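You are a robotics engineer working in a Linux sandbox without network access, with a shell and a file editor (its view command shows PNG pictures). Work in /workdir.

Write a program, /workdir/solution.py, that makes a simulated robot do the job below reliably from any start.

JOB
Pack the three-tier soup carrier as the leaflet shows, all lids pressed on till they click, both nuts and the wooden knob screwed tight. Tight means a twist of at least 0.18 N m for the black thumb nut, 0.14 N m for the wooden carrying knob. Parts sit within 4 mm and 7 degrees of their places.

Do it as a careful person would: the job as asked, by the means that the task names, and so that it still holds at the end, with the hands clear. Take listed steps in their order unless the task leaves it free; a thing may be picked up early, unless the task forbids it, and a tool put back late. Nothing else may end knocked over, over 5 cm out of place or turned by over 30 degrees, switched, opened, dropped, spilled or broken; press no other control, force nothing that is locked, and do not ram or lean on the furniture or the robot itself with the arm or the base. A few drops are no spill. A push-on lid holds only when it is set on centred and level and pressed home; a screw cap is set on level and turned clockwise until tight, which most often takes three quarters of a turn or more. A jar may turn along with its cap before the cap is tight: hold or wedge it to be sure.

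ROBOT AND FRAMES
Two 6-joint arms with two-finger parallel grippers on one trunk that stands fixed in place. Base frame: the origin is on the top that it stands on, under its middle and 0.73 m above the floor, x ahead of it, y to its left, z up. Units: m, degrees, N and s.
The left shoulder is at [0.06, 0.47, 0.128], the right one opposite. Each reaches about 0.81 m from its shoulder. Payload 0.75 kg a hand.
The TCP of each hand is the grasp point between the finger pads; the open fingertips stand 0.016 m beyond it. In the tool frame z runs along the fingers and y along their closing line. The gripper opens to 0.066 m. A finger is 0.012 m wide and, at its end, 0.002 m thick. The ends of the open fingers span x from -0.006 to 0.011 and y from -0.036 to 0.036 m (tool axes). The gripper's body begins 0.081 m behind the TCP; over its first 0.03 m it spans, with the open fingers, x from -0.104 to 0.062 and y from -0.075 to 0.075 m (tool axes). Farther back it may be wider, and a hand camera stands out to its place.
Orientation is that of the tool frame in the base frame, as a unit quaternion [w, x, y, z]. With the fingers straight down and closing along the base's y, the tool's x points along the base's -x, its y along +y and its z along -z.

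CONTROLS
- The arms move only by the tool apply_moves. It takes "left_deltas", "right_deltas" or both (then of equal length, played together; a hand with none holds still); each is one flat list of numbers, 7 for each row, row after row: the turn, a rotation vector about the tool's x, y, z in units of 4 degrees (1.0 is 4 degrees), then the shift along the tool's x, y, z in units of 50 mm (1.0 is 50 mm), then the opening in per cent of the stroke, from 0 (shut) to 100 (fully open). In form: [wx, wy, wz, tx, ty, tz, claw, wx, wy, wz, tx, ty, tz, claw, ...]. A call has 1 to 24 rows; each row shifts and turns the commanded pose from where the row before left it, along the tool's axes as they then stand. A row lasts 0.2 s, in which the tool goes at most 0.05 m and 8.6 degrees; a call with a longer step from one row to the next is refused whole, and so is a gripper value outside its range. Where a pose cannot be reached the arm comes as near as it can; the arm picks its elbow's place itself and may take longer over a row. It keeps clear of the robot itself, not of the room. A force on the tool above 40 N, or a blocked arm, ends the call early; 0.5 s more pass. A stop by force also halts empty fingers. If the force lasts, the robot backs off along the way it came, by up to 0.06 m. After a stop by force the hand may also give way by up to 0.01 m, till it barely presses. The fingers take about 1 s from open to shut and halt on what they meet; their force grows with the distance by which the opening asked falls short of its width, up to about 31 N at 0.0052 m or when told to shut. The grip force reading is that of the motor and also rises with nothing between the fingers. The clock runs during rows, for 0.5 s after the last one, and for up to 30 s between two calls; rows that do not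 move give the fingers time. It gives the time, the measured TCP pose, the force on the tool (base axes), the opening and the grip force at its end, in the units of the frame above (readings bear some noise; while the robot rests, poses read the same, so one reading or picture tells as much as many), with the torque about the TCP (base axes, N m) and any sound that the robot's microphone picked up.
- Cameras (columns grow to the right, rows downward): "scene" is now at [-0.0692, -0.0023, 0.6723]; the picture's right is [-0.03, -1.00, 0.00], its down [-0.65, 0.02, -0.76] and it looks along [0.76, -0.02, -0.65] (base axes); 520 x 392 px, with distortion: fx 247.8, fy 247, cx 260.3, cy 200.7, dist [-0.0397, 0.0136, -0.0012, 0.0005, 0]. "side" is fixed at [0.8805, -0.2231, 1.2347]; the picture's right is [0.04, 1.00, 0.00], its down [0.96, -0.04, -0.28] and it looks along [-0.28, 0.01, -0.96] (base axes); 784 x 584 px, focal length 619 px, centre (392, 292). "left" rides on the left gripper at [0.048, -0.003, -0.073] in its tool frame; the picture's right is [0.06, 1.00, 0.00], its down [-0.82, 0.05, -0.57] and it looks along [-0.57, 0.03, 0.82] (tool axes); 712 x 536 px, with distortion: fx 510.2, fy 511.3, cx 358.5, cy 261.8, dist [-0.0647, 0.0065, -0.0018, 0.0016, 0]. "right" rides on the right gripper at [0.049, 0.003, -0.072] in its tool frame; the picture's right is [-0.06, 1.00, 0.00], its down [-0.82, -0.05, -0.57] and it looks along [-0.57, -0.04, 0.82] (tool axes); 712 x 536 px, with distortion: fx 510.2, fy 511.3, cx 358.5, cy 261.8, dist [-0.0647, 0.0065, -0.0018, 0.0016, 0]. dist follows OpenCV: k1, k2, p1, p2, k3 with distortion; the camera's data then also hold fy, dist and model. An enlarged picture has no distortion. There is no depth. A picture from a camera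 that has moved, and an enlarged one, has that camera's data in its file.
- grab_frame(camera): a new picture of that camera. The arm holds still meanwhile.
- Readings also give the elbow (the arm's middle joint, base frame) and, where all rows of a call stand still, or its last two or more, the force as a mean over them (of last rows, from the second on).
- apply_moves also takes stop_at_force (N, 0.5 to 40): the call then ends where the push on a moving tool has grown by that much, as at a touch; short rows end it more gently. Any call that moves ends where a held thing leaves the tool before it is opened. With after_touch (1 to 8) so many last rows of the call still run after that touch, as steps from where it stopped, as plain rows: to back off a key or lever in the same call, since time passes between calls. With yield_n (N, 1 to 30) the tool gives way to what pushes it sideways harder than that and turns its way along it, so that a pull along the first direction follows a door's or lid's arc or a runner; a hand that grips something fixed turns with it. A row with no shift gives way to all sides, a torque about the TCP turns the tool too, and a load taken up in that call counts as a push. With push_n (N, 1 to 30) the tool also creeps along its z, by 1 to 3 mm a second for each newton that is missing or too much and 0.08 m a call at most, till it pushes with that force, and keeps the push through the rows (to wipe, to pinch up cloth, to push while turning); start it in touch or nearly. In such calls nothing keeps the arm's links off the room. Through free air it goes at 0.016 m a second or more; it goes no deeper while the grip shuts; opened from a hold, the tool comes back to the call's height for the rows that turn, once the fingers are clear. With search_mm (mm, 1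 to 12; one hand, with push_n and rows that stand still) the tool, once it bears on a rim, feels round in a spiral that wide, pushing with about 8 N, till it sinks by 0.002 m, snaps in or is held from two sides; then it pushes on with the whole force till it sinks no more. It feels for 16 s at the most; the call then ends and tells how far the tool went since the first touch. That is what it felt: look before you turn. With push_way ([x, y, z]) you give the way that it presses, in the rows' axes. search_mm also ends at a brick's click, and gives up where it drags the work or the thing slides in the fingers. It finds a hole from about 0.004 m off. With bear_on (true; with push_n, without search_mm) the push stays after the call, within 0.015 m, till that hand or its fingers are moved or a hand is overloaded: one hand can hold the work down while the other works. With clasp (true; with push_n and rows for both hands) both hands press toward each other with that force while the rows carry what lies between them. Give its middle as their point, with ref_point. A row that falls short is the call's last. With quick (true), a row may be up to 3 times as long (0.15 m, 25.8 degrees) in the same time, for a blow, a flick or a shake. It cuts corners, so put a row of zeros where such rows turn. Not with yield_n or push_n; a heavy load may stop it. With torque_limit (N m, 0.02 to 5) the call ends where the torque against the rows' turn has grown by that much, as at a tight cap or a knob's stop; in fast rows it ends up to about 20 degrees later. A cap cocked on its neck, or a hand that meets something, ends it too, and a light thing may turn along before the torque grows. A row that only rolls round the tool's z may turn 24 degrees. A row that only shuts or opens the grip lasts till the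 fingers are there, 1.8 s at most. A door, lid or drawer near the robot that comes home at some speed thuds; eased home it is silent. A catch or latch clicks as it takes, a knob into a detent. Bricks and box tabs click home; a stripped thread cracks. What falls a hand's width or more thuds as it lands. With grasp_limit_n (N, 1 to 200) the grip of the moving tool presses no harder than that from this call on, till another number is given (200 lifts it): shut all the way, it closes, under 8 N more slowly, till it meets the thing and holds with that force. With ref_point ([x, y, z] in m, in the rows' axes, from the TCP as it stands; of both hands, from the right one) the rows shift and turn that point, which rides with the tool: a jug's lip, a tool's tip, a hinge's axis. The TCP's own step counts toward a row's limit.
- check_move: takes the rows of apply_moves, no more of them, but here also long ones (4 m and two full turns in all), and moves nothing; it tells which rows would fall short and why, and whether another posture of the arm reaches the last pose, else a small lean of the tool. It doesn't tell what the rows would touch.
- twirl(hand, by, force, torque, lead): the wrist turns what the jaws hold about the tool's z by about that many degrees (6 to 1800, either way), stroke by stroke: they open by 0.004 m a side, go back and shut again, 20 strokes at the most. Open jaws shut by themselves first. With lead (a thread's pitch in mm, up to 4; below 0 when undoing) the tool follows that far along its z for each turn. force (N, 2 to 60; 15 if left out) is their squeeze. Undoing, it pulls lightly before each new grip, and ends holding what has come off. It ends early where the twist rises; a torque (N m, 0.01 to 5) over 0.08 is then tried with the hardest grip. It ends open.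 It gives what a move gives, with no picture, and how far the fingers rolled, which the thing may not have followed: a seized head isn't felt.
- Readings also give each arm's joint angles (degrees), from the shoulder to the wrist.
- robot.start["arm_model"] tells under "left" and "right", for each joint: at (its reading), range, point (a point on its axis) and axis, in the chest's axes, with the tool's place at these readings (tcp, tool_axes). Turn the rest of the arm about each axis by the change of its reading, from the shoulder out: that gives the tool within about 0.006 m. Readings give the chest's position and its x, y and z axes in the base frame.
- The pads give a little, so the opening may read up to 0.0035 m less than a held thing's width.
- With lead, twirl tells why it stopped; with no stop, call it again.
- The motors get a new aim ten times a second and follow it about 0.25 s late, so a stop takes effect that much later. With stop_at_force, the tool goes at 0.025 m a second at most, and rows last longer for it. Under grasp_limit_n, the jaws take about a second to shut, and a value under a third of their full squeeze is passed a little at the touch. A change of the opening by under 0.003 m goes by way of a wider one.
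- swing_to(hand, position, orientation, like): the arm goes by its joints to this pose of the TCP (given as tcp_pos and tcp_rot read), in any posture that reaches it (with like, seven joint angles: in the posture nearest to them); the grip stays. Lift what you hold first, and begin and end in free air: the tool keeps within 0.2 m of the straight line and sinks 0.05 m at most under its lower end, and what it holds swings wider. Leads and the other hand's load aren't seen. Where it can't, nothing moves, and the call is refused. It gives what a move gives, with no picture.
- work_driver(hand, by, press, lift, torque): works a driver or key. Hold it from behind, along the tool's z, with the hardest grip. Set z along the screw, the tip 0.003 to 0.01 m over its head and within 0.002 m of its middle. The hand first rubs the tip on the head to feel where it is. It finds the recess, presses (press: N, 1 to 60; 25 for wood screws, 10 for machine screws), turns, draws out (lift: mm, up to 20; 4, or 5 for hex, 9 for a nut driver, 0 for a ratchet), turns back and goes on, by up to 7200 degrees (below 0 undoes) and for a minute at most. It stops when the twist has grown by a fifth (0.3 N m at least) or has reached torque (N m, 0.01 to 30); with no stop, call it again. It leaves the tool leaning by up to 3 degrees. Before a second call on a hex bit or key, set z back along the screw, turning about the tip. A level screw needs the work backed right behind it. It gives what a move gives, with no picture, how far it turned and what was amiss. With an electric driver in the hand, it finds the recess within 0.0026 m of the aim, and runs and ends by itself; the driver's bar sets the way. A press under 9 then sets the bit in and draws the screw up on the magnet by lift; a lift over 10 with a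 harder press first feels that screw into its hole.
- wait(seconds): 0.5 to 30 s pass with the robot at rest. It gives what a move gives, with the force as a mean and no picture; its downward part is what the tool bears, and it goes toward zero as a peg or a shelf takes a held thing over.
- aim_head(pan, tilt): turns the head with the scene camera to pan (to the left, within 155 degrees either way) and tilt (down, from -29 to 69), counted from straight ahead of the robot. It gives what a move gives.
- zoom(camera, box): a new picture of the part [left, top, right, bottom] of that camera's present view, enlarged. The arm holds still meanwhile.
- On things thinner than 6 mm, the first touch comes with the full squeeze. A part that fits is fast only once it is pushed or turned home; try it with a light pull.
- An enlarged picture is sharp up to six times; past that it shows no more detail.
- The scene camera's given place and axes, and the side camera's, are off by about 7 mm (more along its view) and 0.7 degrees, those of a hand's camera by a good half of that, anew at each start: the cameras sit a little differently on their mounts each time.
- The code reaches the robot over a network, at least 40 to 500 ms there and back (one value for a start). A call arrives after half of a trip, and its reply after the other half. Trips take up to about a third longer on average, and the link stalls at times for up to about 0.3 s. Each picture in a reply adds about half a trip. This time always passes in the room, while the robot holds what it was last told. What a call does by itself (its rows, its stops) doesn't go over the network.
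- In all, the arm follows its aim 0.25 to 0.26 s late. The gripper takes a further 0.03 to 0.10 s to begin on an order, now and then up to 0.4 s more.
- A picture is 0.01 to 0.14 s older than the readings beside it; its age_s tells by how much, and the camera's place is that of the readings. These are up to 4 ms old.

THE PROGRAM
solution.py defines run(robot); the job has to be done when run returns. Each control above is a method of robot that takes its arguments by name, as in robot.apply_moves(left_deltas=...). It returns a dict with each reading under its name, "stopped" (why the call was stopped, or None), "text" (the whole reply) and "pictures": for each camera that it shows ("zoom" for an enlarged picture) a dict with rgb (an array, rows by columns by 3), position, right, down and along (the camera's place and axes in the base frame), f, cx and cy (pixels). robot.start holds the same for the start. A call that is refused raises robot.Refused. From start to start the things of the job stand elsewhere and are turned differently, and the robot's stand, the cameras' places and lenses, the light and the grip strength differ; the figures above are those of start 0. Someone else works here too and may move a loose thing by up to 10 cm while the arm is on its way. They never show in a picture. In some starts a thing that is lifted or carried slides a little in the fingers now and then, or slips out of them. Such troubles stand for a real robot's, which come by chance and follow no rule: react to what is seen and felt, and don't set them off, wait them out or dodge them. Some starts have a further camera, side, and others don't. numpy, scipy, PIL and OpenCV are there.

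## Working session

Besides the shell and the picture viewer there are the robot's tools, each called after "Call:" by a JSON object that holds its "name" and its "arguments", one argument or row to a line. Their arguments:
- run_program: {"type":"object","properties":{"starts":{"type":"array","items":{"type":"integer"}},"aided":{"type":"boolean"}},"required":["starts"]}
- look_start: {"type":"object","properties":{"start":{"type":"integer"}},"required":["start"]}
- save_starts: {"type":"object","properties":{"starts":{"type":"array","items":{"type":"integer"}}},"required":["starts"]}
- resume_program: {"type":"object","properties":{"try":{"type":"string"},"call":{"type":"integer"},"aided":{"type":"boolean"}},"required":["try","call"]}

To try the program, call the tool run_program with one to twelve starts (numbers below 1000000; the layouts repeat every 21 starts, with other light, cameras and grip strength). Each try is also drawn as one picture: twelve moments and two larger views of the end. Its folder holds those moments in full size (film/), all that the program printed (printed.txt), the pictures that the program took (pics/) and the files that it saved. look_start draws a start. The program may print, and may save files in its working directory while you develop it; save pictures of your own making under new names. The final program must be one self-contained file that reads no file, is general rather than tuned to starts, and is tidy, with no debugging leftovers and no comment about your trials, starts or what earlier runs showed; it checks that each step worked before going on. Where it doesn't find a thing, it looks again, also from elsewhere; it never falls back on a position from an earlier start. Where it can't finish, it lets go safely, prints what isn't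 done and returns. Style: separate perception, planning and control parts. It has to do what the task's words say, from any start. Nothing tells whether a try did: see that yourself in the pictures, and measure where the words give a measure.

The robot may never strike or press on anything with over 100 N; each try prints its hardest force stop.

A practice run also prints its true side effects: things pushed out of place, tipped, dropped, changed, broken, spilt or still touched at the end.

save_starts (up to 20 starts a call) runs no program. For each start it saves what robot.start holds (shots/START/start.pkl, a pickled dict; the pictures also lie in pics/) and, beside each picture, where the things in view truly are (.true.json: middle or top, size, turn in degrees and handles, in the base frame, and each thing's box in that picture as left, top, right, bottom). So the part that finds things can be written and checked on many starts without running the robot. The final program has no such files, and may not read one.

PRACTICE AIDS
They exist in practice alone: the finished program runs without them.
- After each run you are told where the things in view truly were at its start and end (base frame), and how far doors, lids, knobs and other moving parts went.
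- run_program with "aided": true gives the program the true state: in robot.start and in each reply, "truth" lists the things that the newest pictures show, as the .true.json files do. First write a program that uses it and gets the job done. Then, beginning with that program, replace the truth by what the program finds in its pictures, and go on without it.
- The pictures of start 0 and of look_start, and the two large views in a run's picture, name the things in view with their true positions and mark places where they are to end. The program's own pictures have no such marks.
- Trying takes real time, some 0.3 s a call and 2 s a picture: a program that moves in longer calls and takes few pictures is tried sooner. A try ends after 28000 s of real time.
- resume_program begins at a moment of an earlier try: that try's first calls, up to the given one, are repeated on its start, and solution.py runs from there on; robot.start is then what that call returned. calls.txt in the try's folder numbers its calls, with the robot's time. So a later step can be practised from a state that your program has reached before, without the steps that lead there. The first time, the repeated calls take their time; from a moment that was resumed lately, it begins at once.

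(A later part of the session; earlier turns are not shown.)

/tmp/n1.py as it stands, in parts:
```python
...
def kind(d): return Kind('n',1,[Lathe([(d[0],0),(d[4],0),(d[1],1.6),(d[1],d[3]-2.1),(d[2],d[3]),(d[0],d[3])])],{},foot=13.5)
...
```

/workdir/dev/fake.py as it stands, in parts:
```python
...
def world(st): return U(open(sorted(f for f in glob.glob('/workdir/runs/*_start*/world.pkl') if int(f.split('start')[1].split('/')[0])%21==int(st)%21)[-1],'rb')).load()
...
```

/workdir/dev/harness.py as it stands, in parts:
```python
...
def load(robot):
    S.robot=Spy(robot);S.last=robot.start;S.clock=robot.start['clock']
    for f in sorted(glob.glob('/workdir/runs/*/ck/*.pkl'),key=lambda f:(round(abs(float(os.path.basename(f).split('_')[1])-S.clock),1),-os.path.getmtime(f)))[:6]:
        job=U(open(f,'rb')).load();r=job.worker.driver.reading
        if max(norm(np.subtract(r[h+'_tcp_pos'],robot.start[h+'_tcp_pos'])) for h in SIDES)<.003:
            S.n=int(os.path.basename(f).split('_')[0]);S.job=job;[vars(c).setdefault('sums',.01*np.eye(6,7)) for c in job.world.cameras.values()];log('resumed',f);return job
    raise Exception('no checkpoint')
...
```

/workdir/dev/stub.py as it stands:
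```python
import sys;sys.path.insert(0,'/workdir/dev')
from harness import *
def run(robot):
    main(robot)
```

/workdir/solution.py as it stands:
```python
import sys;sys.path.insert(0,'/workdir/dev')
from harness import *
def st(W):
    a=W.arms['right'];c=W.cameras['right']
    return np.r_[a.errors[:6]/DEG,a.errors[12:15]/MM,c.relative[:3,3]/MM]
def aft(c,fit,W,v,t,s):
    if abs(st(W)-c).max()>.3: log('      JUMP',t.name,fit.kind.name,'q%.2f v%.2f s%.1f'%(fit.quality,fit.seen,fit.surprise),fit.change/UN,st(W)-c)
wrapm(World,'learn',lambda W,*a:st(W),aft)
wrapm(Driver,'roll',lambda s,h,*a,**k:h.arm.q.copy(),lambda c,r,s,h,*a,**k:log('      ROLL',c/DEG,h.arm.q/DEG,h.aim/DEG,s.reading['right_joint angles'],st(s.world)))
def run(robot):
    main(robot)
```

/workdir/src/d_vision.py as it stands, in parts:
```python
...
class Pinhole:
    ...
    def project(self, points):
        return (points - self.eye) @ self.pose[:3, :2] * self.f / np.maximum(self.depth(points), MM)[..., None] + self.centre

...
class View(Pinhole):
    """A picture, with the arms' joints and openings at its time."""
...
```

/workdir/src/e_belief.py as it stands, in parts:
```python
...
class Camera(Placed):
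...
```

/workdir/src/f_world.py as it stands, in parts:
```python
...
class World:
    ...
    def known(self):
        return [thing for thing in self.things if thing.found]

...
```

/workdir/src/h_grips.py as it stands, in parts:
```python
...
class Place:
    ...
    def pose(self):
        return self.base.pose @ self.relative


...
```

```bash
cd /workdir && ls -l --time-style=full-iso runs/035_start24/solution.py runs/035_start24/log.txt runs/035_start24/ov/8[23]*.jpg | awk '{print $7,$9}' | head -4;  W=200 ./lr 035 24 885 970 | grep -v -E "sink|fingers \[2" | sed -E 's/\[[-0-9., ]*, [-0-9., ]*\] \[.*//' | cut -c1-150
```

```text
21:00:40.540217249 runs/035_start24/log.txt
20:47:44.280481758 runs/035_start24/ov/821.jpg
20:47:47.542732829 runs/035_start24/ov/824.jpg
20:47:52.877874679 runs/035_start24/ov/828.jpg
885 settle 1 [0.3 0.8 -3.0] -> [-0.3 0.4 -0.7]
888 ROLL [53.0 32.0 48.6 7.4 90.5 -157.6] [52.9 32.3 48.7 7.5 90.5 147.0] [53.0 31.7 48.1 7.4 90.5 147.5] 
889 stroke [-150.0 155.0] 14 0.12 -> 305 False [74.3 -0.5 180.9] [406.3 -90.3]
890 see right nut faint q0.48 v0.99 s1.5 [-0.0 -0.6 -1.8 -0.4 -0.0 0.2] +3
891 ROLL [53.0 32.4 48.5 7.5 90.6 147.4] [52.9 32.4 48.3 7.3 90.8 -156.8] [53.0 31.7 48.1 7.4 90.5 -157.1] 
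892 settle 1 [0.7 -0.6 -2.6] -> [0.7 0.6 -0.0]
895 ROLL [53.1 31.4 48.8 7.0 90.2 -157.3] [53.1 31.5 49.0 7.1 90.0 147.5] [53.1 31.2 48.3 7.0 90.2 147.8] 
896 stroke [-150.0 155.0] 14 0.12 -> 305 False [74.2 -0.4 180.3] [406.0 -90.0]
897 see right nut faint q0.48 v0.99 s1.4 [-0.0 -0.6 -1.8 -0.3 0.3 -0.1] +3
898 ROLL [53.1 31.7 48.8 6.9 90.4 147.6] [53.1 32.0 48.8 7.1 90.0 -157.0] [53.1 31.2 48.3 7.0 90.2 -157.0] 
899 settle 1 [0.9 0.6 0.1] -> [0.4 0.3 -0.4]
902 ROLL [53.1 32.5 47.9 7.0 90.9 -157.1] [53.1 32.7 48.1 7.0 91.0 147.5] [53.1 32.1 47.6 7.1 90.7 147.9] 
903 stroke [-150.0 155.0] 14 0.12 -> 305 False [74.0 -0.2 179.6] [406.0 -89.8]
904 see right nut faint q0.48 v0.99 s1.6 [0.1 -0.4 -2.1 -0.1 -0.2 0.1] +3
905 ROLL [53.1 32.7 48.0 7.0 91.1 147.9] [53.1 32.9 48.4 7.3 90.4 -157.1] [53.1 32.1 47.6 7.1 90.7 -157.1] 
907 settle 2 [0.6 1.6 -5.1] -> [0.0 0.3 -0.2]
910 ROLL [53.1 31.7 49.3 7.0 89.7 -157.2] [53.0 31.9 49.5 7.3 89.5 147.6] [53.1 31.5 48.8 7.1 89.7 147.8] 
911 stroke [-150.0 155.0] 14 0.12 -> 305 False [74.0 -0.3 178.4] [405.8 -89.9]
912 see right nut faint q0.49 v0.99 s1.7 [-0.2 -0.3 -1.9 0.3 0.6 -0.1] +3
913 ROLL [53.1 32.0 49.4 7.2 89.7 147.7] [53.1 32.0 49.5 7.2 89.5 -156.8] [53.1 31.5 48.8 7.1 89.7 -157.0] 
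915 settle 2 [0.4 0.6 -2.5] -> [-0.1 -0.2 0.2]
918 ROLL [53.2 31.4 49.9 7.1 89.3 -157.2] [53.0 31.9 49.5 7.3 89.4 147.5] [53.1 31.3 49.2 7.3 89.5 147.8] 
919 stroke [-150.0 155.0] 14 0.12 -> 305 False [74.0 -0.1 177.4] [405.8 -89.8]
920 see right nut faint q0.50 v0.99 s1.3 [-0.0 -0.3 -1.7 0.3 -0.1 -0.1] +3
921 ROLL [53.1 32.0 49.7 7.2 89.3 147.6] [53.8 31.9 50.1 7.5 89.5 -156.5] [53.1 31.3 49.2 7.3 89.5 -156.9] 
923 settle 2 [-7.6 4.0 -3.7] -> [0.7 -0.3 -1.0]
926 TEXT apply_moves ['stopped in row 7 (right hand): the held thing left the tool
926 ROLL [53.8 32.3 48.7 7.1 90.2 -157.1] [55.9 32.5 48.3 7.6 89.7 -82.9] [55.9 32.5 48.3 7.6 89.7 -82.9] 
928 stroke [-150.0 155.0] 14 0.12 -> 74 False [74.0 -0.1 176.5] [405.9 -89.6]
929 see right nut BAD q0.07 v0.64 s0.3 [0.2 0.0 -0.3 0.1 -0.1 -0.1] +0
930 see scene nut ok q0.73 v0.77 s3.6 [2.1 9.2 -0.3 -0.6 -0.6 0.0] +0 steel lid q0.40 v0.43 s5 yoke q0.31 v0.33 s2
931 ROLL [55.8 32.6 48.0 7.8 90.0 -83.1] [56.2 32.3 48.5 7.8 90.1 -155.5] [55.8 31.3 47.7 7.8 89.8 -156.6] 
933 settle 2 [-26.7 9.8 1.1] -> [0.9 -0.3 0.3]
936 TEXT apply_moves ['stopped in row 18 (right hand): the torque grew by the amount asked
936 ROLL [54.1 35.1 43.9 7.0 92.3 -156.5] [54.0 35.2 44.0 6.9 92.5 63.0] [54.0 35.2 44.0 6.9 92.5 63.0] 
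938 stroke [-150.0 155.0] 14 0.12 -> 219 True [80.8 -5.2 177.1] [406.0 -89.1]
939 see right nut ok q0.58 v1.00 s4.0 [-10.7 3.3 -2.0 1.1 -0.6 0.7] +0
940 ROLL [54.0 35.2 43.7 6.9 92.6 62.6] [54.0 35.2 43.9 7.0 92.6 -30.3] [54.0 33.9 43.3 6.9 92.7 -30.4] 
942 settle 2 [7.1 -1.1 0.4] -> [-0.2 0.1 0.3]
945 TEXT apply_moves ['stopped in row 22 (right hand): the torque grew by the amount asked
945 ROLL [54.6 33.1 47.8 7.4 90.0 -30.7] [54.7 33.3 47.6 7.0 89.8 7.4] [54.7 33.3 47.6 7.0 89.8 7.4] 
947 stroke [-25.0 25.0] 200 0.32 -> 38 True [88.5 1.4 175.0] [405.4 -88.9]
948 see right nut ok q0.59 v0.96 s1.0 [0.0 0.7 0.5 0.2 -0.1 -0.3] +0 frame q0.13 v0.57 s1
949 ROLL [54.7 33.3 47.6 7.0 89.8 7.0] [54.7 33.3 47.7 6.9 89.6 -29.9] [54.7 32.0 47.2 7.0 89.8 -30.4] 
950 settle 1 [1.1 0.6 -1.5] -> [0.5 -0.2 0.2]
953 TEXT apply_moves ['stopped in row 6 (right hand): the torque grew by the amount asked
953 ROLL [54.9 33.7 46.5 6.8 90.9 -30.5] [54.9 33.8 46.4 6.6 91.0 -24.1] [54.9 33.8 46.4 6.6 91.0 -24.1] 
955 stroke [-25.0 25.0] 200 0.32 -> 6 True [88.7 1.5 175.5] [405.4 -88.6]
956 see right nut ok q0.57 v0.96 s1.1 [0.3 0.9 -0.3 -0.0 0.1 0.1] +1 frame q0.01 v0.60 s0
957 ROLL [54.9 33.9 46.2 6.7 91.0 -24.4] [54.9 33.7 46.6 6.4 90.8 -7.6] [54.9 32.5 46.0 6.5 90.9 -7.2] 
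960 see right nut faint q0.48 v0.96 s0.7 [0.5 0.4 -1.2 -0.3 -0.3 -0.1] +1 frame q0.02 v0.63 s0
961 see scene nut ok q0.70 v0.77 s1.0 [3.4 -0.6 -3.2 0.0 0.0 -0.0] +1 steel lid q0.14 v0.60 s1 red tin q0.15 v0.33 s1
962 see left nut ok q0.54 v1.00 s0.9 [-0.1 -3.3 -0.7 0.0 0.3 0.1] +0 frame q0.17 v0.65 s2 blue tin q0.12 v0.30 s1 green tin q0.08 v0.43 s2 red tin q0.
962 UNABLE the frame is not where it was ['screw', 'withdraw', 'inspect', 'check_standing']
964 see right frame BAD q0.12 v0.33 s2.7 [-2.8 -1.8 1.1 -0.2 1.4 2.5] +1 red tin q0.39 v0.60 s6 steel lid q0.61 v0.74 s7 yoke q0.44 v0.78 s3
965 see scene frame BAD q0.18 v0.38 s2.5 [-0.2 -2.7 1.5 -0.8 -0.2 -0.5] +2 red tin q0.13 v0.40 s1 steel lid q0.15 v0.64 s3
966 see left frame BAD q0.37 v0.42 s4.9 [-2.1 2.3 -2.6 0.9 0.8 0.7] +1 green tin q0.13 v0.40 s3 red tin q0.15 v0.41 s3 steel lid q0.15 v0.61 s1 yoke q
967 see right frame ok q0.74 v0.29 s1.2 [0.1 -0.0 -0.0 0.1 -0.0 -0.1] +2 red tin q0.40 v0.59 s2 yoke q0.47 v0.82 s3 nut q0.06 v0.32 s1
968 see scene frame ok q0.71 v0.37 s0.9 [0.3 -0.1 -0.7 -0.0 0.0 0.0] +5 nut q0.05 v0.99 s2
969 see left frame ok q0.69 v0.43 s1.7 [0.1 1.4 0.4 0.0 -0.0 0.1] +3 nut q0.12 v1.00 s1 yoke q0.49 v0.63 s2
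969 MOVE nut left pitch 20 at [-0.9 0.0 21.7] cost 0.3/2.5 [350.8 -0.6 175.7] tilt 1 -> [358.3 -13.0 180.5] SEAT
```

```bash
cd /workdir && cp dev/stub.py solution.py; W=120 ./lr 034 26 222 242 | head -28; for s in 21 22 24 25 33 34 35 26; do echo $s $(awk '/MOVE roll/ && /SEAT/{on=1; printf "| p%s z%s ", $7, $(NF-1)} /SEAT roll/{on=0; printf "=> %s %s %s %s", $5,$6,$7,$8} on&&/fingers/{printf "%s ", $4}' runs/034_start$s/log.txt); done; grep cpu runs/034_start22/log.txt | tail -1
```

```text
222 see left roll ok q0.77 v0.52 s1.2 [0.3 -5.8 -3.0 0.0 -0.3 -0.0] +3
223 settle 1 [-1.5 -0.3 5.2] -> [0.4 0.6 0.8]
224 sink 7.3 [-0.3 -0.4 -6.2] F [-0.6 -0.1 2.5]
225 sink 1.1 [-0.2 -0.3 -1.6] F [-6.5 -8.8 -0.7]
226 see right roll ok q0.58 v0.93 s0.7 [0.0 0.2 -0.2 0.4 0.1 0.1] +1
226 gate True [-0.1 0.4 -4.3 0.2 0.4 -0.0]
229 settle 3 [-0.1 0.4 4.7] -> [-0.2 -0.2 0.4]
229 letgo [-0.2 -0.2 11.4] tilt 0
231 see right roll ok q0.54 v0.86 s2.0 [-0.3 -2.6 -1.9 1.3 0.2 -0.2] +1
232 see scene roll ok q0.71 v0.48 s0.3 [-0.6 0.0 1.4 -0.0 0.0 0.0] +3
233 fingers [31.5]
237 settle 4 [0.1 -1.2 0.0] -> [0.3 -0.1 1.0]
237 letgo [0.3 -0.1 0.8] tilt 1
239 see right roll faint q0.46 v0.97 s1.2 [-1.6 -1.3 0.3 -0.1 0.3 0.0] +1
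240 see scene roll BAD q0.00 v0.00 s0.0 [0.0 0.0 0.0 0.0 0.0 0.0] +2
241 see left roll BAD q0.00 v0.00 s0.0 [0.0 0.0 0.0 0.0 0.0 0.0] +3
242 fingers [0.0]
242 ~~~~~~~~~~~~~~~^^^^^^^^^^^^^^^^^^^^^^^^^^^^^^^^^^^^^^^^^^^^^^^^^^^^^^^^^^^^^^^^^^^^^^^^^^^^^^^^^^^^^^^^^^^^^^^^^^^^^
21 | p-15 z22.7] [35.6] => False [0.1 -0.4 0.7=> True [0.1 -0.4 0.7| p-15 z22.4] [32.2] [32.2] => False [0.0 -0.1 1.0=> True [0.0 -0.1 1.0| p-15 z22.7] [33.3] [32.0] [32.0] => False [-0.7 -0.9 0.5=> True [-0.7 -0.9 0.5| p-15 z22.4] [32.5] => False [-0.5 -0.0 0.4=> True [-0.5 -0.0 0.4
22 | p-15 z22.6] [31.7] => False [-0.1 0.3 0.5=> True [-0.1 0.3 0.5| p-15 z22.4] [33.4] => False [0.6 -0.4 0.5=> True [0.6 -0.4 0.5| p-15 z22.7] [31.9] [31.8] => False [-0.8 -0.7 0.6=> True [-0.8 -0.7 0.6| p20 z22.5] [32.8] [33.8] => False [0.3 -1.4 0.6=> True [0.3 -1.4 0.6
24 | p-15 z22.4] [31.7] [31.9] => False [0.9 1.7 0.4=> True [0.9 1.7 0.4| p-15 z22.2] [34.7] => False [1.3 -1.1 0.4=> True [1.3 -1.1 0.4| p-15 z22.4] [33.1] => False [-0.6 0.6 0.4=> True [-0.6 0.6 0.4| p-15 z22.2] [34.2] => False [-0.6 -0.2 0.3=> True [-0.6 -0.2 0.3
25 | p-15 z22.7] [31.9] [31.0] => False [-1.0 -0.3 0.3=> True [-1.0 -0.3 0.3| p-15 z22.5] [32.2] [31.3] => False [-0.9 0.4 0.4=> True [-0.9 0.4 0.4| p-15 z22.7] [32.8] => False [-0.2 -0.2 0.9=> True [-0.2 -0.2 0.9| p-15 z22.5] [32.2] => False [-2.6 2.1 -7.0=> True [-2.6 2.1 -7.0
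33 | p-15 z22.5] [33.3] => False [0.0 0.3 0.6=> True [0.0 0.3 0.6| p-15 z22.3] [33.0] [30.6] => False [0.9 0.4 0.8=> True [0.9 0.4 0.8| p-15 z22.5] [32.4] => False [0.5 0.2 0.8=> True [0.5 0.2 0.8| p-15 z22.3] [35.7] [31.8] => False [-0.9 0.1 0.4=> True [-0.9 0.1 0.4
34 | p-20 z22.7] [33.9] [33.1] => False [-0.2 1.4 0.0=> True [-0.2 1.4 0.0| p20 z22.4] [35.9] => False [0.0 0.3 0.7=> True [0.0 0.3 0.7| p-15 z22.4] [34.3] => False [0.5 -1.1 0.8=> True [0.5 -1.1 0.8| p20 z22.3] [34.3] => False [0.7 -1.2 0.3=> True [0.7 -1.2 0.3
35 | p20 z22.5] [33.7] [34.7] [30.4] [20.1] [0.0]
26 | p15 z22.5] [31.8] [31.5] [0.0]
1253 1838s MARK done cpu 146
```

```bash
cd /workdir && W=140 ./lr 034 25 100 215 | grep -v -E "see (scene|left) .* ok" | head -60; grep -E "MOVE roll" runs/034_start25/log.txt | cut -c1-140
```

```text
101 settle 1 [0.1 1.2 -4.2] -> [0.9 1.1 0.7]
107 settle 5 [2.3 -0.5 2.3] -> [-0.0 0.4 -0.5]
110 settle 1 [1.3 0.8 1.7] -> [0.8 0.5 -0.2]
112 fingers [10.4 10.1]
114 force [-0.6 0.5 -4.7] z 159.0
114 force [5.0 2.2 -0.5] z 162.3
122 see right frame ok q0.72 v0.76 s1.5 [-0.2 -1.0 1.0 0.0 0.1 -0.2] +1
122 MOVE roll right pitch 0 at [2.0 0.0 22.5] cost 0.1/5.9 [457.6 -252.9 9.2] tilt 1 -> [456.7 -253.7 9.0] rest
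125 see right roll BAD q0.03 v1.00 s0.6 [-0.2 -0.5 0.6 -0.1 -0.0 -0.0] +4
126 see scene roll BAD q0.04 v0.92 s1.4 [1.0 -0.5 0.2 0.1 0.2 0.1] +7
127 see left roll BAD q0.04 v0.83 s1.2 [1.7 -7.3 -2.5 0.1 0.2 0.1] +5
128 see right roll BAD q0.17 v1.00 s2.9 [5.1 7.2 -0.8 -0.0 0.1 0.0] +4
129 see scene roll BAD q0.05 v0.92 s0.6 [0.6 -0.8 1.0 -0.0 -0.0 -0.0] +7
133 see right roll BAD q0.10 v1.00 s2.2 [0.8 -7.0 -2.3 -0.2 0.1 -0.0] +4
134 see scene roll BAD q0.05 v0.69 s0.2 [-0.6 -0.2 0.7 0.0 0.0 -0.0] +6
149 settle 13 [1.4 1.7 7.4] -> [1.1 1.1 2.3]
150 fingers [14.2]
151 UNABLE the fingers missed the roll ['persist', 'set_aside', 'f', 'take']
152 MOVE roll right pitch 15 at [-0.1 0.0 24.4] cost 0.1/6.0 [447.8 -261.7 16.4] tilt 3 -> [456.7 -253.7 9.0] rest
154 see right roll BAD q0.09 v1.00 s1.6 [1.1 1.6 0.6 -0.0 0.0 -0.2] +5
155 see scene roll BAD q0.01 v0.70 s0.2 [0.6 -0.9 -0.9 -0.0 0.0 -0.0] +7
156 see left roll BAD q0.34 v0.70 s1.5 [2.2 -7.3 -3.0 0.5 0.6 -0.5] +5
157 see right roll BAD q0.09 v1.00 s0.9 [1.0 2.0 1.7 0.0 0.0 -0.0] +5
158 see scene roll BAD q0.03 v0.70 s0.9 [4.2 -5.4 -5.8 0.1 0.1 -0.1] +7
159 see left roll BAD q0.31 v0.64 s2.5 [7.1 -8.1 -1.5 0.4 -0.2 -0.2] +5
159 UNABLE the roll is not where it was ['f', 'take', 'inspect', 'check_standing']
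161 see right roll BAD q0.17 v1.00 s1.2 [-2.3 5.0 -0.2 -0.1 -0.2 0.1] +5
162 see scene roll BAD q0.07 v0.95 s1.5 [0.9 -7.4 -4.3 0.3 -0.2 -0.0] +7
163 see left roll BAD q0.36 v0.65 s2.6 [8.0 -12.7 -2.6 2.7 -0.0 -0.4] +5
164 see right roll BAD q0.37 v1.00 s3.4 [2.4 -28.0 5.4 3.5 6.0 -0.5] +5
166 see left roll BAD q0.23 v0.62 s3.3 [11.1 -18.1 -16.8 2.3 1.7 -1.0] +4
166 MOVE roll right pitch -10 at [3.4 0.0 22.5] cost 0.1/6.1 [445.1 -283.4 19.5] tilt 8 -> [456.7 -253.7 9.0] rest
168 see right roll BAD q0.27 v1.00 s4.0 [10.3 -7.1 -12.4 0.2 -0.9 4.8] +6
172 see right roll BAD q0.32 v1.00 s4.3 [12.6 -7.5 -14.4 -0.6 -0.3 2.6] +4
173 see scene roll BAD q0.00 v0.00 s0.0 [0.0 0.0 0.0 0.0 0.0 0.0] +5
174 see left roll BAD q0.33 v0.70 s4.1 [13.9 -28.3 -22.3 1.3 0.8 1.9] +4 roll q0.49 v0.44 s0
175 see right roll BAD q0.31 v1.00 s3.9 [12.2 -7.4 -13.2 -0.1 -0.3 2.2] +4
176 see scene roll BAD q0.00 v0.00 s0.0 [-0.1 -0.6 0.1 0.1 -0.0 0.5] +5
177 see left roll BAD q0.32 v0.66 s4.1 [14.1 -26.9 -21.8 1.4 1.3 1.9] +4 roll q0.48 v0.46 s0
177 UNABLE the roll is not where it was ['f', 'take', 'reach_for', 'check_standing']
180 see right roll BAD q0.34 v1.00 s3.4 [12.1 -7.4 -9.8 -0.4 0.8 0.4] +5
182 see left roll BAD q0.14 v0.81 s1.0 [2.6 0.9 -2.4 -0.3 -0.3 -0.1] +5 roll q0.48 v0.48 s0
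182 MOVE roll right pitch 15 at [-0.1 0.0 24.4] cost 0.2/6.1 [443.3 -282.9 22.3] tilt 13 -> [456.7 -253.7 9.0] rest
184 see right roll BAD q0.20 v1.00 s3.2 [9.9 -6.4 -9.5 -0.6 -0.2 0.3] +4
185 see scene roll BAD q0.48 v1.00 s1.1 [-10.8 5.8 13.4 -0.5 -0.1 -0.8] +6
186 see left roll BAD q0.26 v0.68 s3.9 [12.5 -7.2 -13.7 -0.5 -0.6 0.6] +5 roll q0.48 v0.48 s1
187 see right roll BAD q0.40 v0.84 s4.8 [16.5 -13.8 -7.4 0.4 -1.2 3.2] +4
188 see scene roll BAD q0.48 v1.00 s1.2 [-11.9 6.3 14.6 -0.5 0.2 -1.1] +6
189 see left roll BAD q0.38 v0.66 s4.7 [19.1 -12.4 -17.8 2.1 1.0 4.2] +5 roll q0.48 v0.48 s1
189 UNABLE the roll is not where it was ['f', 'take', 'inspect', 'check_standing']
191 see right roll BAD q0.32 v1.00 s3.1 [12.6 -8.1 -9.4 -0.8 0.8 -0.3] +5
192 see scene roll BAD q0.50 v0.93 s1.2 [-12.0 6.2 14.8 -1.0 -1.3 -0.9] +7
193 see left roll BAD q0.42 v0.67 s4.3 [16.7 -1.7 -12.8 2.3 4.2 2.4] +4 roll q0.48 v0.48 s1 roll q0.50 v0.81 s1
194 see right roll BAD q0.50 v1.00 s2.9 [10.0 -11.8 -3.7 -13.1 15.0 -6.4] +5
195 see scene roll BAD q0.49 v0.93 s1.1 [-8.1 4.5 11.6 -1.8 -5.7 -0.4] +7
196 MOVE roll right pitch 15 at [-0.1 0.0 24.4] cost 0.2/6.1 [456.7 -272.6 13.2] tilt 9 -> [456.7 -253.7 9.0] rest
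198 see right roll ok q0.53 v1.00 s2.8 [2.5 -17.2 -8.5 -2.3 -0.0 -1.4] +5
201 see right roll faint q0.50 v1.00 s2.7 [1.6 -2.2 -3.8 -1.4 -1.1 -0.6] +3
203 settle 1 [-0.9 -1.2 0.5] -> [-0.7 -0.6 -0.6]
204 fingers [31.9]
54 122s MOVE roll right pitch 10 at [0.6 0.0 23.9] cost 0.1/6.0 [384.1 -15.6 -0.0] tilt 0 -> [471.3 -432.8 9.0] rest
74 176s MOVE roll right pitch 10 at [0.6 0.0 23.9] cost 0.1/5.9 [354.0 -90.3 -0.0] tilt 0 -> [456.7 -253.7 9.0] rest
122 258s MOVE roll right pitch 0 at [2.0 0.0 22.5] cost 0.1/5.9 [457.6 -252.9 9.2] tilt 1 -> [456.7 -253.7 9.0] rest
152 297s MOVE roll right pitch 15 at [-0.1 0.0 24.4] cost 0.1/6.0 [447.8 -261.7 16.4] tilt 3 -> [456.7 -253.7 9.0] rest
166 306s MOVE roll right pitch -10 at [3.4 0.0 22.5] cost 0.1/6.1 [445.1 -283.4 19.5] tilt 8 -> [456.7 -253.7 9.0] rest
182 321s MOVE roll right pitch 15 at [-0.1 0.0 24.4] cost 0.2/6.1 [443.3 -282.9 22.3] tilt 13 -> [456.7 -253.7 9.0] rest
196 334s MOVE roll right pitch 15 at [-0.1 0.0 24.4] cost 0.2/6.1 [456.7 -272.6 13.2] tilt 9 -> [456.7 -253.7 9.0] rest
262 428s MOVE roll right pitch -15 at [4.0 0.0 22.3] cost 0.1/3.6 [370.8 -285.1 9.1] tilt 0 -> [342.3 -90.9 22.7] SEAT
298 472s MOVE roll right pitch -15 at [4.0 0.0 22.3] cost 0.1/3.9 [471.6 -432.0 9.1] tilt 1 -> [380.6 -62.1 22.5] SEAT
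341 525s MOVE roll right pitch -15 at [4.0 0.0 22.3] cost 0.1/3.9 [458.5 -334.6 9.0] tilt 0 -> [371.1 -129.3 22.7] SEAT
377 573s MOVE roll right pitch -15 at [4.0 0.0 22.3] cost 0.8/4.4 [457.9 -257.4 3.5] tilt 1 -> [409.5 -100.5 22.5] SEAT
```

```bash
cd /workdir && W=150 ./lr 034 33 660 880 | grep -E "MOVE|UNABLE|TEXT|gate|SEAT|FASTEN|settle [1-9][0-9]" | head -40; W=150 ./lr 034 33 1190 1380 | grep -E "MOVE|UNABLE|TEXT|gate|SEAT|FIND|letgo|fingers"
```

```text
663 gate True [0.9 -0.1 -4.0 -0.0 -0.1 -0.0]
672 SEAT phial False [1.1 2.5 0.8 0.9 1.1 -0.0]
672 SEAT phial True [1.1 2.5 0.8 0.9 1.1 -0.0]
673 MOVE red tin left pitch 40 at [3.6 58.7 51.3] cost 0.4/3.3 [373.5 338.9 8.6] tilt 0 -> [424.2 -98.1 99.5] SEAT
689 TEXT apply_moves ['stopped in row 12 (left hand): the force on the tool passed its limit at 40 N (the readings are from after the stop)
689 UNABLE stopped in row 12 (left hand): the force on the tool passed its limit at 40 N (the readings are from after the stop)
693 TEXT apply_moves ['stopped in row 4 (left hand): the force on the tool passed its limit at 40 N (the readings are from after the stop)
693 UNABLE stopped in row 4 (left hand): the force on the tool passed its limit at 40 N (the readings are from after the stop)
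696 TEXT apply_moves ['the left forearm leant on something, up to 5 N', 'stopped in row 8 (left hand): the force on the tool passed its limit at 40 N 
696 UNABLE stopped in row 8 (left hand): the force on the tool passed its limit at 40 N (the readings are from after the stop)
699 TEXT apply_moves ['the left forearm leant on something, up to 17 N']
713 MOVE red tin left pitch 40 at [18.7 55.8 51.3] cost 0.3/3.5 [427.3 313.8 7.9] tilt 0 -> [424.2 -98.1 99.5] SEAT
742 gate True [1.1 1.4 -7.5 0.3 0.5 0.7]
759 gate True [0.1 1.5 -9.7 0.1 0.5 0.5]
774 gate True [2.5 1.6 -5.7 -0.2 -0.4 0.5]
783 SEAT red tin False [0.8 -0.8 -0.0 0.1 0.1 0.7]
783 SEAT red tin True [0.8 -0.8 -0.0 0.1 0.1 0.7]
784 MOVE steel lid left pitch 45 at [-4.2 0.0 27.5] cost 0.4/3.0 [563.6 414.4 9.4] tilt 0 -> [425.3 -98.6 147.5] SEAT
789 TEXT apply_moves ['the left forearm leant on something, up to 13 N', 'stopped in row 7 (left hand): the arm was blocked
789 UNABLE stopped in row 7 (left hand): the arm was blocked
790 MOVE steel lid left pitch 50 at [-4.8 0.0 27.0] cost 0.4/3.2 [563.3 414.3 9.4] tilt 0 -> [425.3 -98.6 147.5] SEAT
793 TEXT apply_moves ['the left forearm leant on something, up to 4 N']
794 TEXT apply_moves ['the left forearm leant on something, up to 11 N', 'stopped in row 10 (left hand): the arm was blocked
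794 UNABLE stopped in row 10 (left hand): the arm was blocked
795 MOVE steel lid left pitch 38 at [-3.3 0.0 27.9] cost 0.3/3.4 [563.2 414.4 9.4] tilt 0 -> [425.3 -98.6 147.5] SEAT
830 gate False [0.8 -2.1 3.2 -0.4 -0.2 -0.0]
844 gate False [1.2 -1.3 5.4 -1.0 -0.6 -0.0]
859 gate True [0.1 0.5 -3.4 -0.1 0.0 0.0]
866 SEAT steel lid False [-0.0 -0.2 0.6 -0.1 -0.0 -0.0]
871 FASTEN steel lid right pitch 10 at [-1.4 0.0 44.9] cost 0.6 [425.4 -98.7 146.3]
876 TEXT swing_to ['heard: snap']
1190 SEAT nut True [1.8 0.7 0.5 0.3 -0.8 0.0]
1191 MOVE spoon left pitch 38 at [-3.3 0.0 147.9] cost 0.2/4.1 [546.7 189.3 9.5] tilt 2 -> [482.0 -58.5 11.9] SEAT
1198 fingers [4.2]
1226 gate False [3.3 -2.1 1.9 -0.1 -0.9 0.3]
1238 gate False [2.6 -1.6 2.4 0.1 -0.9 0.3]
1251 gate False [1.3 -0.1 2.7 -0.3 -0.2 -0.2]
1271 gate False [1.2 -2.5 2.1 -0.1 -0.3 0.5]
1283 gate False [3.0 -2.2 4.3 -0.3 -1.0 0.3]
1302 gate False [0.1 -0.4 1.2 0.2 -0.6 0.5]
1316 gate False [0.8 -1.4 0.6 -0.1 -0.6 0.7]
1335 gate False [0.4 -0.3 1.7 -0.1 -0.6 0.2]
1345 gate False [4.8 -4.9 4.4 -0.7 -1.5 0.4]
1345 UNABLE the spoon does not go in ['f', 'fill', 'bring', 'insert']
1346 fingers [3.6]
1350 letgo [-1.7 -27.4 32.8] tilt 4
1360 UNABLE the spoon is not where it was ['put_down', 'leave', 'inspect', 'check_standing']
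1367 FIND spoon [549.7 188.2 0.0]
```

```bash
cd /workdir && W=150 ./lr 034 33 673 700 | grep -v "see [sr]"| head -20; ls runs/034_start33/film | tr '\n' ' '; sed -n '689p;789p' runs/034_start33/calls.txt; ls runs/034_start33/ov | sort -n | awk '$1+0>675 && $1+0<712' | tr '\n' ' '; ls runs/034_start33/pics | grep -E "scene.png|side.png" | head -5
```

```text
673 MOVE red tin left pitch 40 at [3.6 58.7 51.3] cost 0.4/3.3 [373.5 338.9 8.6] tilt 0 -> [424.2 -98.1 99.5] SEAT
677 see left red tin ok q0.67 v0.80 s0.5 [-0.1 -0.1 -0.2 -0.1 0.0 -0.1] +1
681 fingers [3.9]
683 see left red tin ok q0.50 v0.17 s1.9 [-0.2 -1.1 -2.3 -1.9 1.0 0.0] +0
689 TEXT apply_moves ['stopped in row 12 (left hand): the force on the tool passed its limit at 40 N (the readings are from after the stop)
689 UNABLE stopped in row 12 (left hand): the force on the tool passed its limit at 40 N (the readings are from after the stop)
690 fingers [3.9]
693 TEXT apply_moves ['stopped in row 4 (left hand): the force on the tool passed its limit at 40 N (the readings are from after the stop)
693 UNABLE stopped in row 4 (left hand): the force on the tool passed its limit at 40 N (the readings are from after the stop)
694 fingers [3.9]
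696 TEXT apply_moves ['the left forearm leant on something, up to 5 N', 'stopped in row 8 (left hand): the force on the tool passed its limit at 40 N 
696 UNABLE stopped in row 8 (left hand): the force on the tool passed its limit at 40 N (the readings are from after the stop)
697 fingers [4.2]
699 TEXT apply_moves ['the left forearm leant on something, up to 17 N']
00_0s.png 01_75s.png 02_163s.png 03_263s.png 04_419s.png 05_653s.png 06_900s.png 07_1175s.png 08_1447s.png 09_1782s.png 10_2192s.png 11_2681s.png 689 1215.7 s apply_moves
789 1365.8 s apply_moves
677.jpg 683.jpg 684.jpg 685.jpg 704.jpg 705.jpg 711.jpg 000_scene.png
000_side.png
004_scene.png
015_scene.png
```

View /workdir/runs/034_start33/film.png

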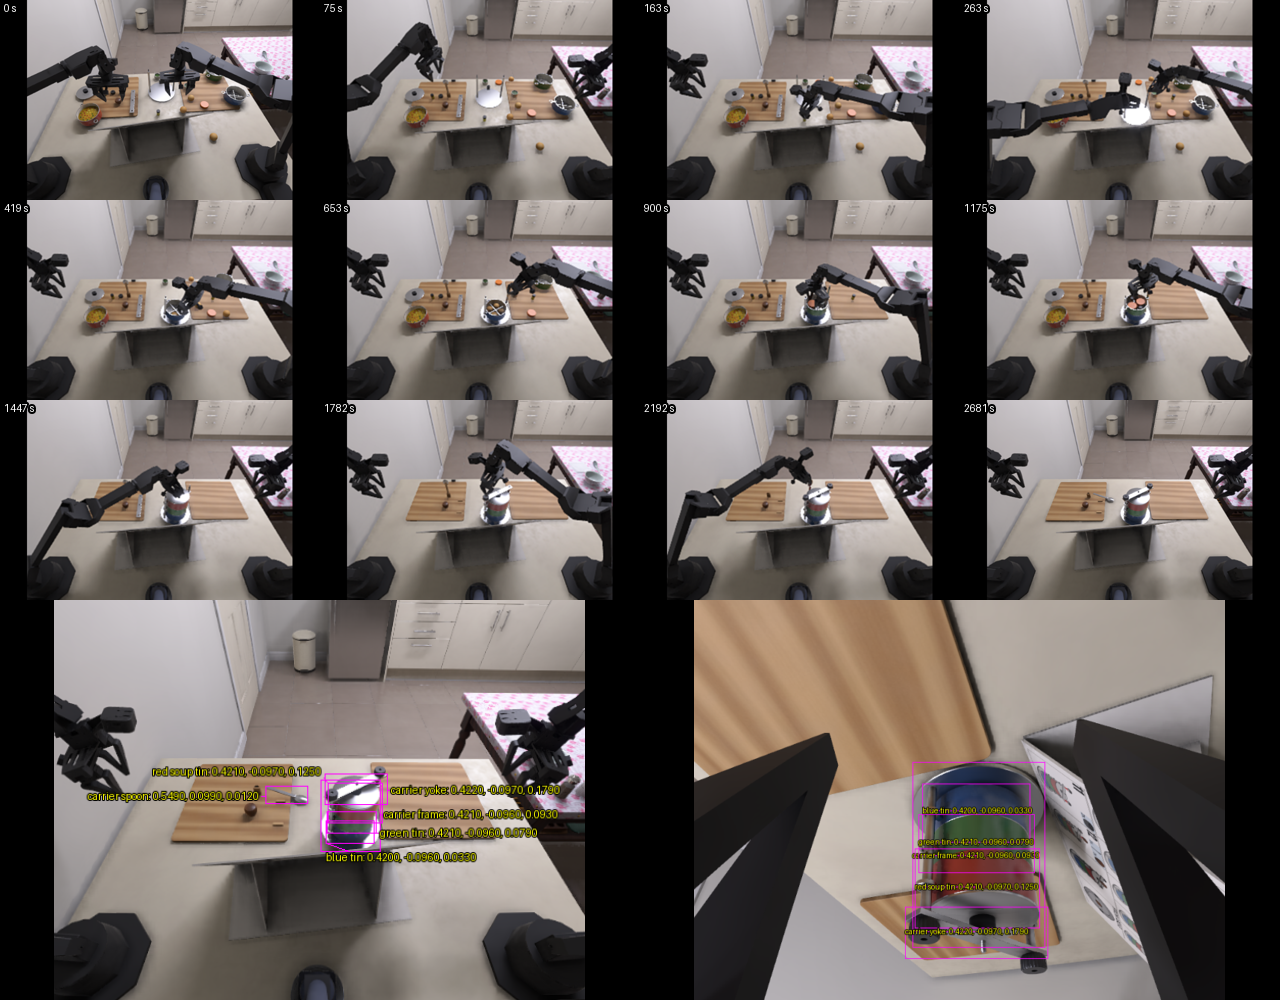

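```bash
cd /workdir && grep -n "LINK_RADIUS =\|def bones" -A4 src/b_kinematics.py | head -24; cat > /tmp/t.py <<'E'
from rv import *
ims=[]
for s in (21,22,24,25,26,33,34,35):
    f=f'runs/034_start{s}/pics/000_scene.png';p=json.load(open(f[:-3]+'json'));p['rgb']=cv2.imread(f)[...,::-1]
    v=View(p,Camera('scene',None),{});im=cv2.resize(cv2.imread(f),None,fx=2,fy=2)
    for y,c in((.625,(0,0,255)),(.725,(255,0,0))):
        for x,yy in v.project(np.array([[x,y,-.73] for x in np.linspace(1.3,3,12)])): cv2.circle(im,(int(x*2),int(yy*2)),1,c,-1)
    ims.append(im[40:340,160:480])
cv2.imwrite('/tmp/m.png',np.vstack([np.hstack(ims[:4]),np.hstack(ims[4:])]))
E
./py /tmp/t.py
```

```text
14:LINK_RADIUS = 0.04
15-BONE_SHARES = np.vstack([np.linspace([1, 0, 0], [0, 1, 0], 7, endpoint=False), np.linspace([0, 1, 0], [0, 0, 1], 9)])
16-CAMERA_IN_TOOL = np.array([0.048, 0.0, -0.073])
17-CAMERA_PITCH = 35 * DEG
18-FULL_OPENING = 0.0659
--
73:    def bones(self, q):
74-        """Points along the upper arm and the forearm."""
75-        return BONE_SHARES @ self.links(q)[1][1:4]
76-
77-    def jacobian(self, q):
```

View /tmp/m.png

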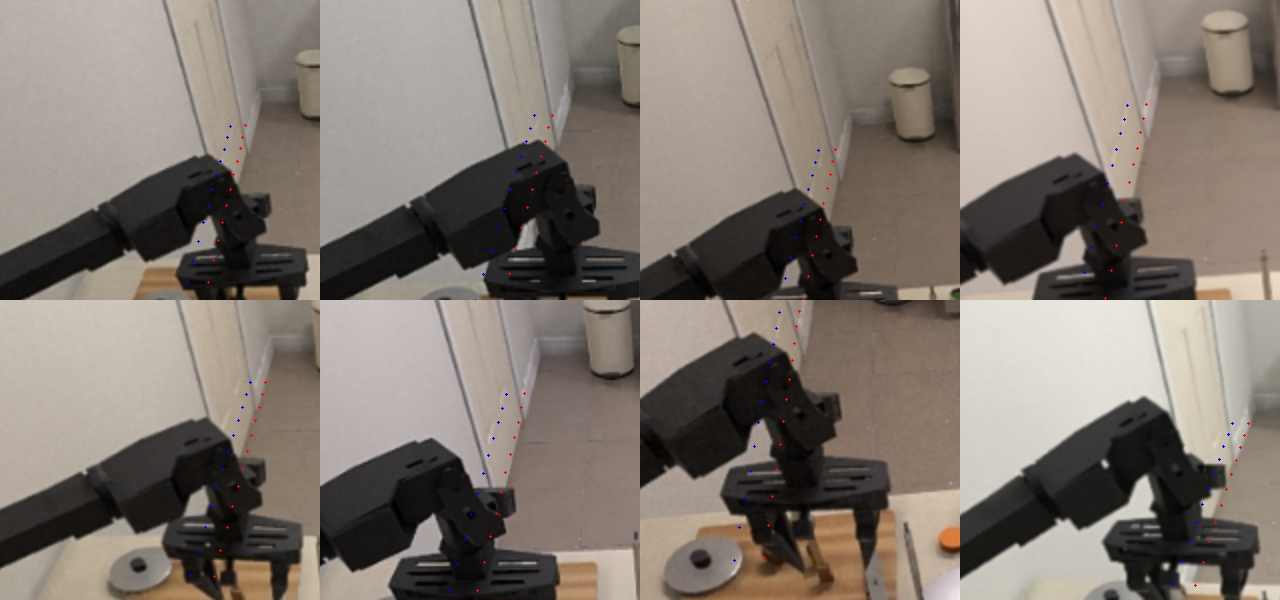

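```bash
cd /workdir && cat dev/fake.py; cat > /tmp/t.py <<'E'
from rv import *
import fake
for s in range(21):
    try: W=fake.world(s)
    except Exception as e: print(s,'none');continue
    print(s,[ (b.pose[:2,3]/MM).round().tolist() for b in sorted(W.of(BOARD),key=lambda b:-b.pose[1,3])],(W.of(LEAFLET)[0].pose[:2,3]/MM).round(), 'max y',max(t.pose[1,3]+t.kind.radius for t in W.known() if t.kind in PART_KINDS).round(3))
E
./py /tmp/t.py
```

```text
"""blind dry run: python dev/fake.py S  (log in /tmp/fakeS/log.txt)"""
import sys;sys.path.insert(0,'/workdir/dev')
from harness import *
import harness
class Fake:
    class Refused(Exception): pass
    def __init__(s,W):
        s.C={h:a.chain for h,a in W.arms.items()};s.q={h:a.q.copy() for h,a in W.arms.items()};s.cmd={h:s.C[h].tool(s.q[h]) for h in SIDES};s.o={h:FULL_OPENING for h in SIDES};s.t=0;s.W=W;s.width=0;s.start=s.read()
    def read(s):
        r=dict(clock=s.t,stopped=None,text='clock')
        for h in SIDES:
            T,Pp,_=s.C[h].links(s.q[h]);r.update({h+'_tcp_pos':T[:3,3],h+'_tcp_rot':np.roll(Rotation.from_matrix(T[:3,:3]).as_quat(),1),h+'_elbow':Pp[2],h+'_opening':s.o[h],h+'_joint angles':np.insert(s.q[h]*JOINT_SIGNS[h]/DEG,2,0),h+'_ft_force':np.zeros(3),h+'_ft_torque':np.zeros(3)})
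        return r
    def swing_to(s,hand,position,orientation,like): s.cmd[hand]=make_pose(position,Rotation.from_quat(np.roll(orientation,-1)).as_matrix());return s.apply_moves(noise=.05,**{hand+'_deltas':[0]*6+[s.o[hand]/FULL_OPENING*100]})
    def wait(s,seconds): s.t+=seconds;return s.read()
    def apply_moves(s,**a):
        for h in SIDES:
            R=np.reshape(a.get(h+'_deltas',[]),(-1,7));assert len(R)<=24
            if len(R): s.t+=len(R)*.2+.8
            for r in R:
                assert norm(r[3:6])<=1 and (norm(r[:3])*4<=8.6*(1+2*a.get('quick',0)) or abs(r[2])<=6 and norm(r[[0,1,3,4,5]])<1e-6),r
                s.cmd[h]=s.cmd[h]@make_pose(r[3:6]*.05,rotation(r[:3]*4*DEG));c=s.C[h].joints(s.cmd[h]);t=s.C[h].weight_torques(c,s.W.arms[h].load);c=c+GIVE*t+rng.normal(size=6)*a.get('noise',.12)*DEG;b=FRICTION+LOADED_FRICTION*abs(t)
                s.q[h]=np.clip(s.q[h],c-b,c+b);s.o[h]=r[6]/100*FULL_OPENING or s.width
            if len(R)>8 and s.W.arms[h].load and s.W.arms[h].load[0]<.5 and rng.random()<.004:
                s.width=0;log('FAKE slip');return dict(s.read(),stopped='the held thing left the tool')
        return s.read()

def noise(*a): return rng.normal(size=6)*sigmas(*a)
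def look(s,t,hand,all_eyes=False):
    if getattr(t,'blind',0)>0 or getattr(t,'moved',0): t.blind=getattr(t,'blind',0)-1;return False
    if rng.random()<.006: t.blind=1;log('FAKE blind');return False
    if not t.parent and not t.grips_tried and t.kind is not SPOON and rng.random()<.01: t.moved=1;log('FAKE moved');return False
    for a in W.arms.values(): a.correct(np.r_[np.zeros(12),noise(.15,.1,0,0)-.05*(a.errors-a.e0)[12:18],np.zeros(6)])
    if getattr(t,'was',0) is not t.parent:
        t.correct(noise(1.2,1.2,2,2) if isinstance(t.parent,ArmModel) else noise(1.5 if t.kind is ROLL else .5 if t.parent or t.kind is SPOON else 1.3,.25,.3,0 if t.parent else 1));t.was=t.parent
    s.strays.discard(t);return True
def find_again(s,t):
    s.strays.discard(t);room=Room(W,W.arms['left'],None,False);tr=cKDTree(room.points[:,:2])
    for i in range(3000):
        p=t.last_spot[:2]+rng.normal(size=2)*(.03+i*3e-5);g=W.off_board(p)
        if tr.query(p)[0]>t.kind.radius+.008 and (g<-.5*t.kind.radius or g>t.kind.radius) and min(norm(p-a.chain.shoulder[:2]) for a in W.arms.values())<.68: break
    t.relative=make_pose([*p,BOARD_TOP*(g<0)],rot_z(t.yaw0));t.moved=0;log('FOUND',t.name,p/MM)
def dinit(s,robot): s.robot,s.reading,s.world,s.clicks=robot,F.start,W,0;s.hands={a:Hand(h,a) for h,a in W.arms.items()}
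def linit(s,d): s.driver,s.world,s.busy,s.strays=d,W,set(),set()
os_=Worker.stroke
def stroke(s,h,t,g,*a):
    F.width=g.width-MM;r=os_(s,h,t,g,*a);t.turned=getattr(t,'turned',0)+r[0];t.relative[2,3]-=r[0]/THREAD_TURN*.0055*(t.turned<THREAD_TURN);return r[0],t.turned>THREAD_TURN
def world(st): return U(open(sorted(f for f in glob.glob('/workdir/runs/*_start*/world.pkl') if int(f.split('start')[1].split('/')[0])%21==int(st)%21)[-1],'rb')).load()
if __name__=='__main__':
  Driver.__init__=dinit;Looker.__init__=linit;Looker.survey=lambda s:0;Looker.look=look;Looker.find_again=find_again;Job.mark=lambda *a:0;Driver.push=lambda s,*a:setattr(s,'clicks',s.clicks+1);Worker.stroke=stroke
  wrapm(Worker,'take',lambda s,m:setattr(F,'width',m.grip.width-MM));wrapm(Worker,'carry',lambda *a:setattr(F,'width',.009))
  for st in sys.argv[1:]:
    rng=np.random.default_rng(int(st));W=world(st);os.makedirs(f'/tmp/fake{st}',exist_ok=True);os.chdir(f'/tmp/fake{st}');S.log=None;S.n=0
    F=Fake(W);S.robot=Spy(F)
    for t in W.things: t.grips_tried=[];t.yaw0=yaw_of(t.pose) if t.found else 0
    for a in W.arms.values(): a.e0=a.errors.copy()
    t=time.time();J=Job(S.robot)
    try: J.run()
    except Unable as e: print(st,'GAVE UP',e,len(J.seats));P(open('job.pkl','wb')).dump(J)
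    except Exception: print(traceback.format_exc()[-500:]);break
    L=open('log.txt').read();print(st,'calls',S.n,'cpu',round(time.time()-t),'moves',L.count('MOVE'),'strokes',L.count('stroke '),re.findall(r'FAKE (.)',L),dict(collections.Counter(l.split('UNABLE ')[1].split(' [')[0][-36:] for l in L.split('\n') if 'UNABLE' in l and not re.search('left the tool|as it should|where it was',l))),flush=True)
0 [[539.0, 269.0], [530.0, -349.0]] [302.0 -15.0] max y 0.425
1 [[486.0, 236.0], [485.0, -354.0]] [300.0  -7.0] max y 0.448
2 [[476.0, 293.0], [494.0, -299.0]] [282.0  27.0] max y 0.509
3 [[532.0, 242.0], [531.0, -348.0]] [311.0 -73.0] max y 0.428
4 [[478.0, 238.0], [494.0, -364.0]] [287.0  44.0] max y 0.475
5 [[480.0, 294.0], [482.0, -287.0]] [273.0  80.0] max y 0.503
6 none
7 [[531.0, 238.0], [529.0, -342.0]] [308.0 -43.0] max y 0.446
8 [[531.0, 231.0], [528.0, -350.0]] [297.0 -93.0] max y 0.438
9 [[533.0, 288.0], [532.0, -293.0]] [324.0  42.0] max y 0.512
10 [[528.0, 239.0], [528.0, -341.0]] [303.0  14.0] max y 0.423
11 [[525.0, 330.0], [525.0, -277.0]] [318.0  72.0] max y 0.539
12 [[530.0, 249.0], [539.0, -354.0]] [317.0  10.0] max y 0.474
13 [[482.0, 242.0], [486.0, -353.0]] [299.0 -53.0] max y 0.44
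14 [[484.0, 331.0], [476.0, -250.0]] [272.0  75.0] max y 0.549
15 [[477.0, 237.0], [451.0, -343.0]] [277.0 -71.0] max y 0.442
16 [[482.0, 301.0], [483.0, -282.0]] [259.0  82.0] max y 0.485
17 [[467.0, 355.0], [477.0, -240.0]] [260.0  77.0] max y 0.544
18 [[480.0, 286.0], [484.0, -296.0]] [283.0  42.0] max y 0.483
19 [[478.0, 293.0], [481.0, -288.0]] [273.0  36.0] max y 0.539
20 [[527.0, 292.0], [538.0, -310.0]] [316.0 -31.0] max y 0.487
```

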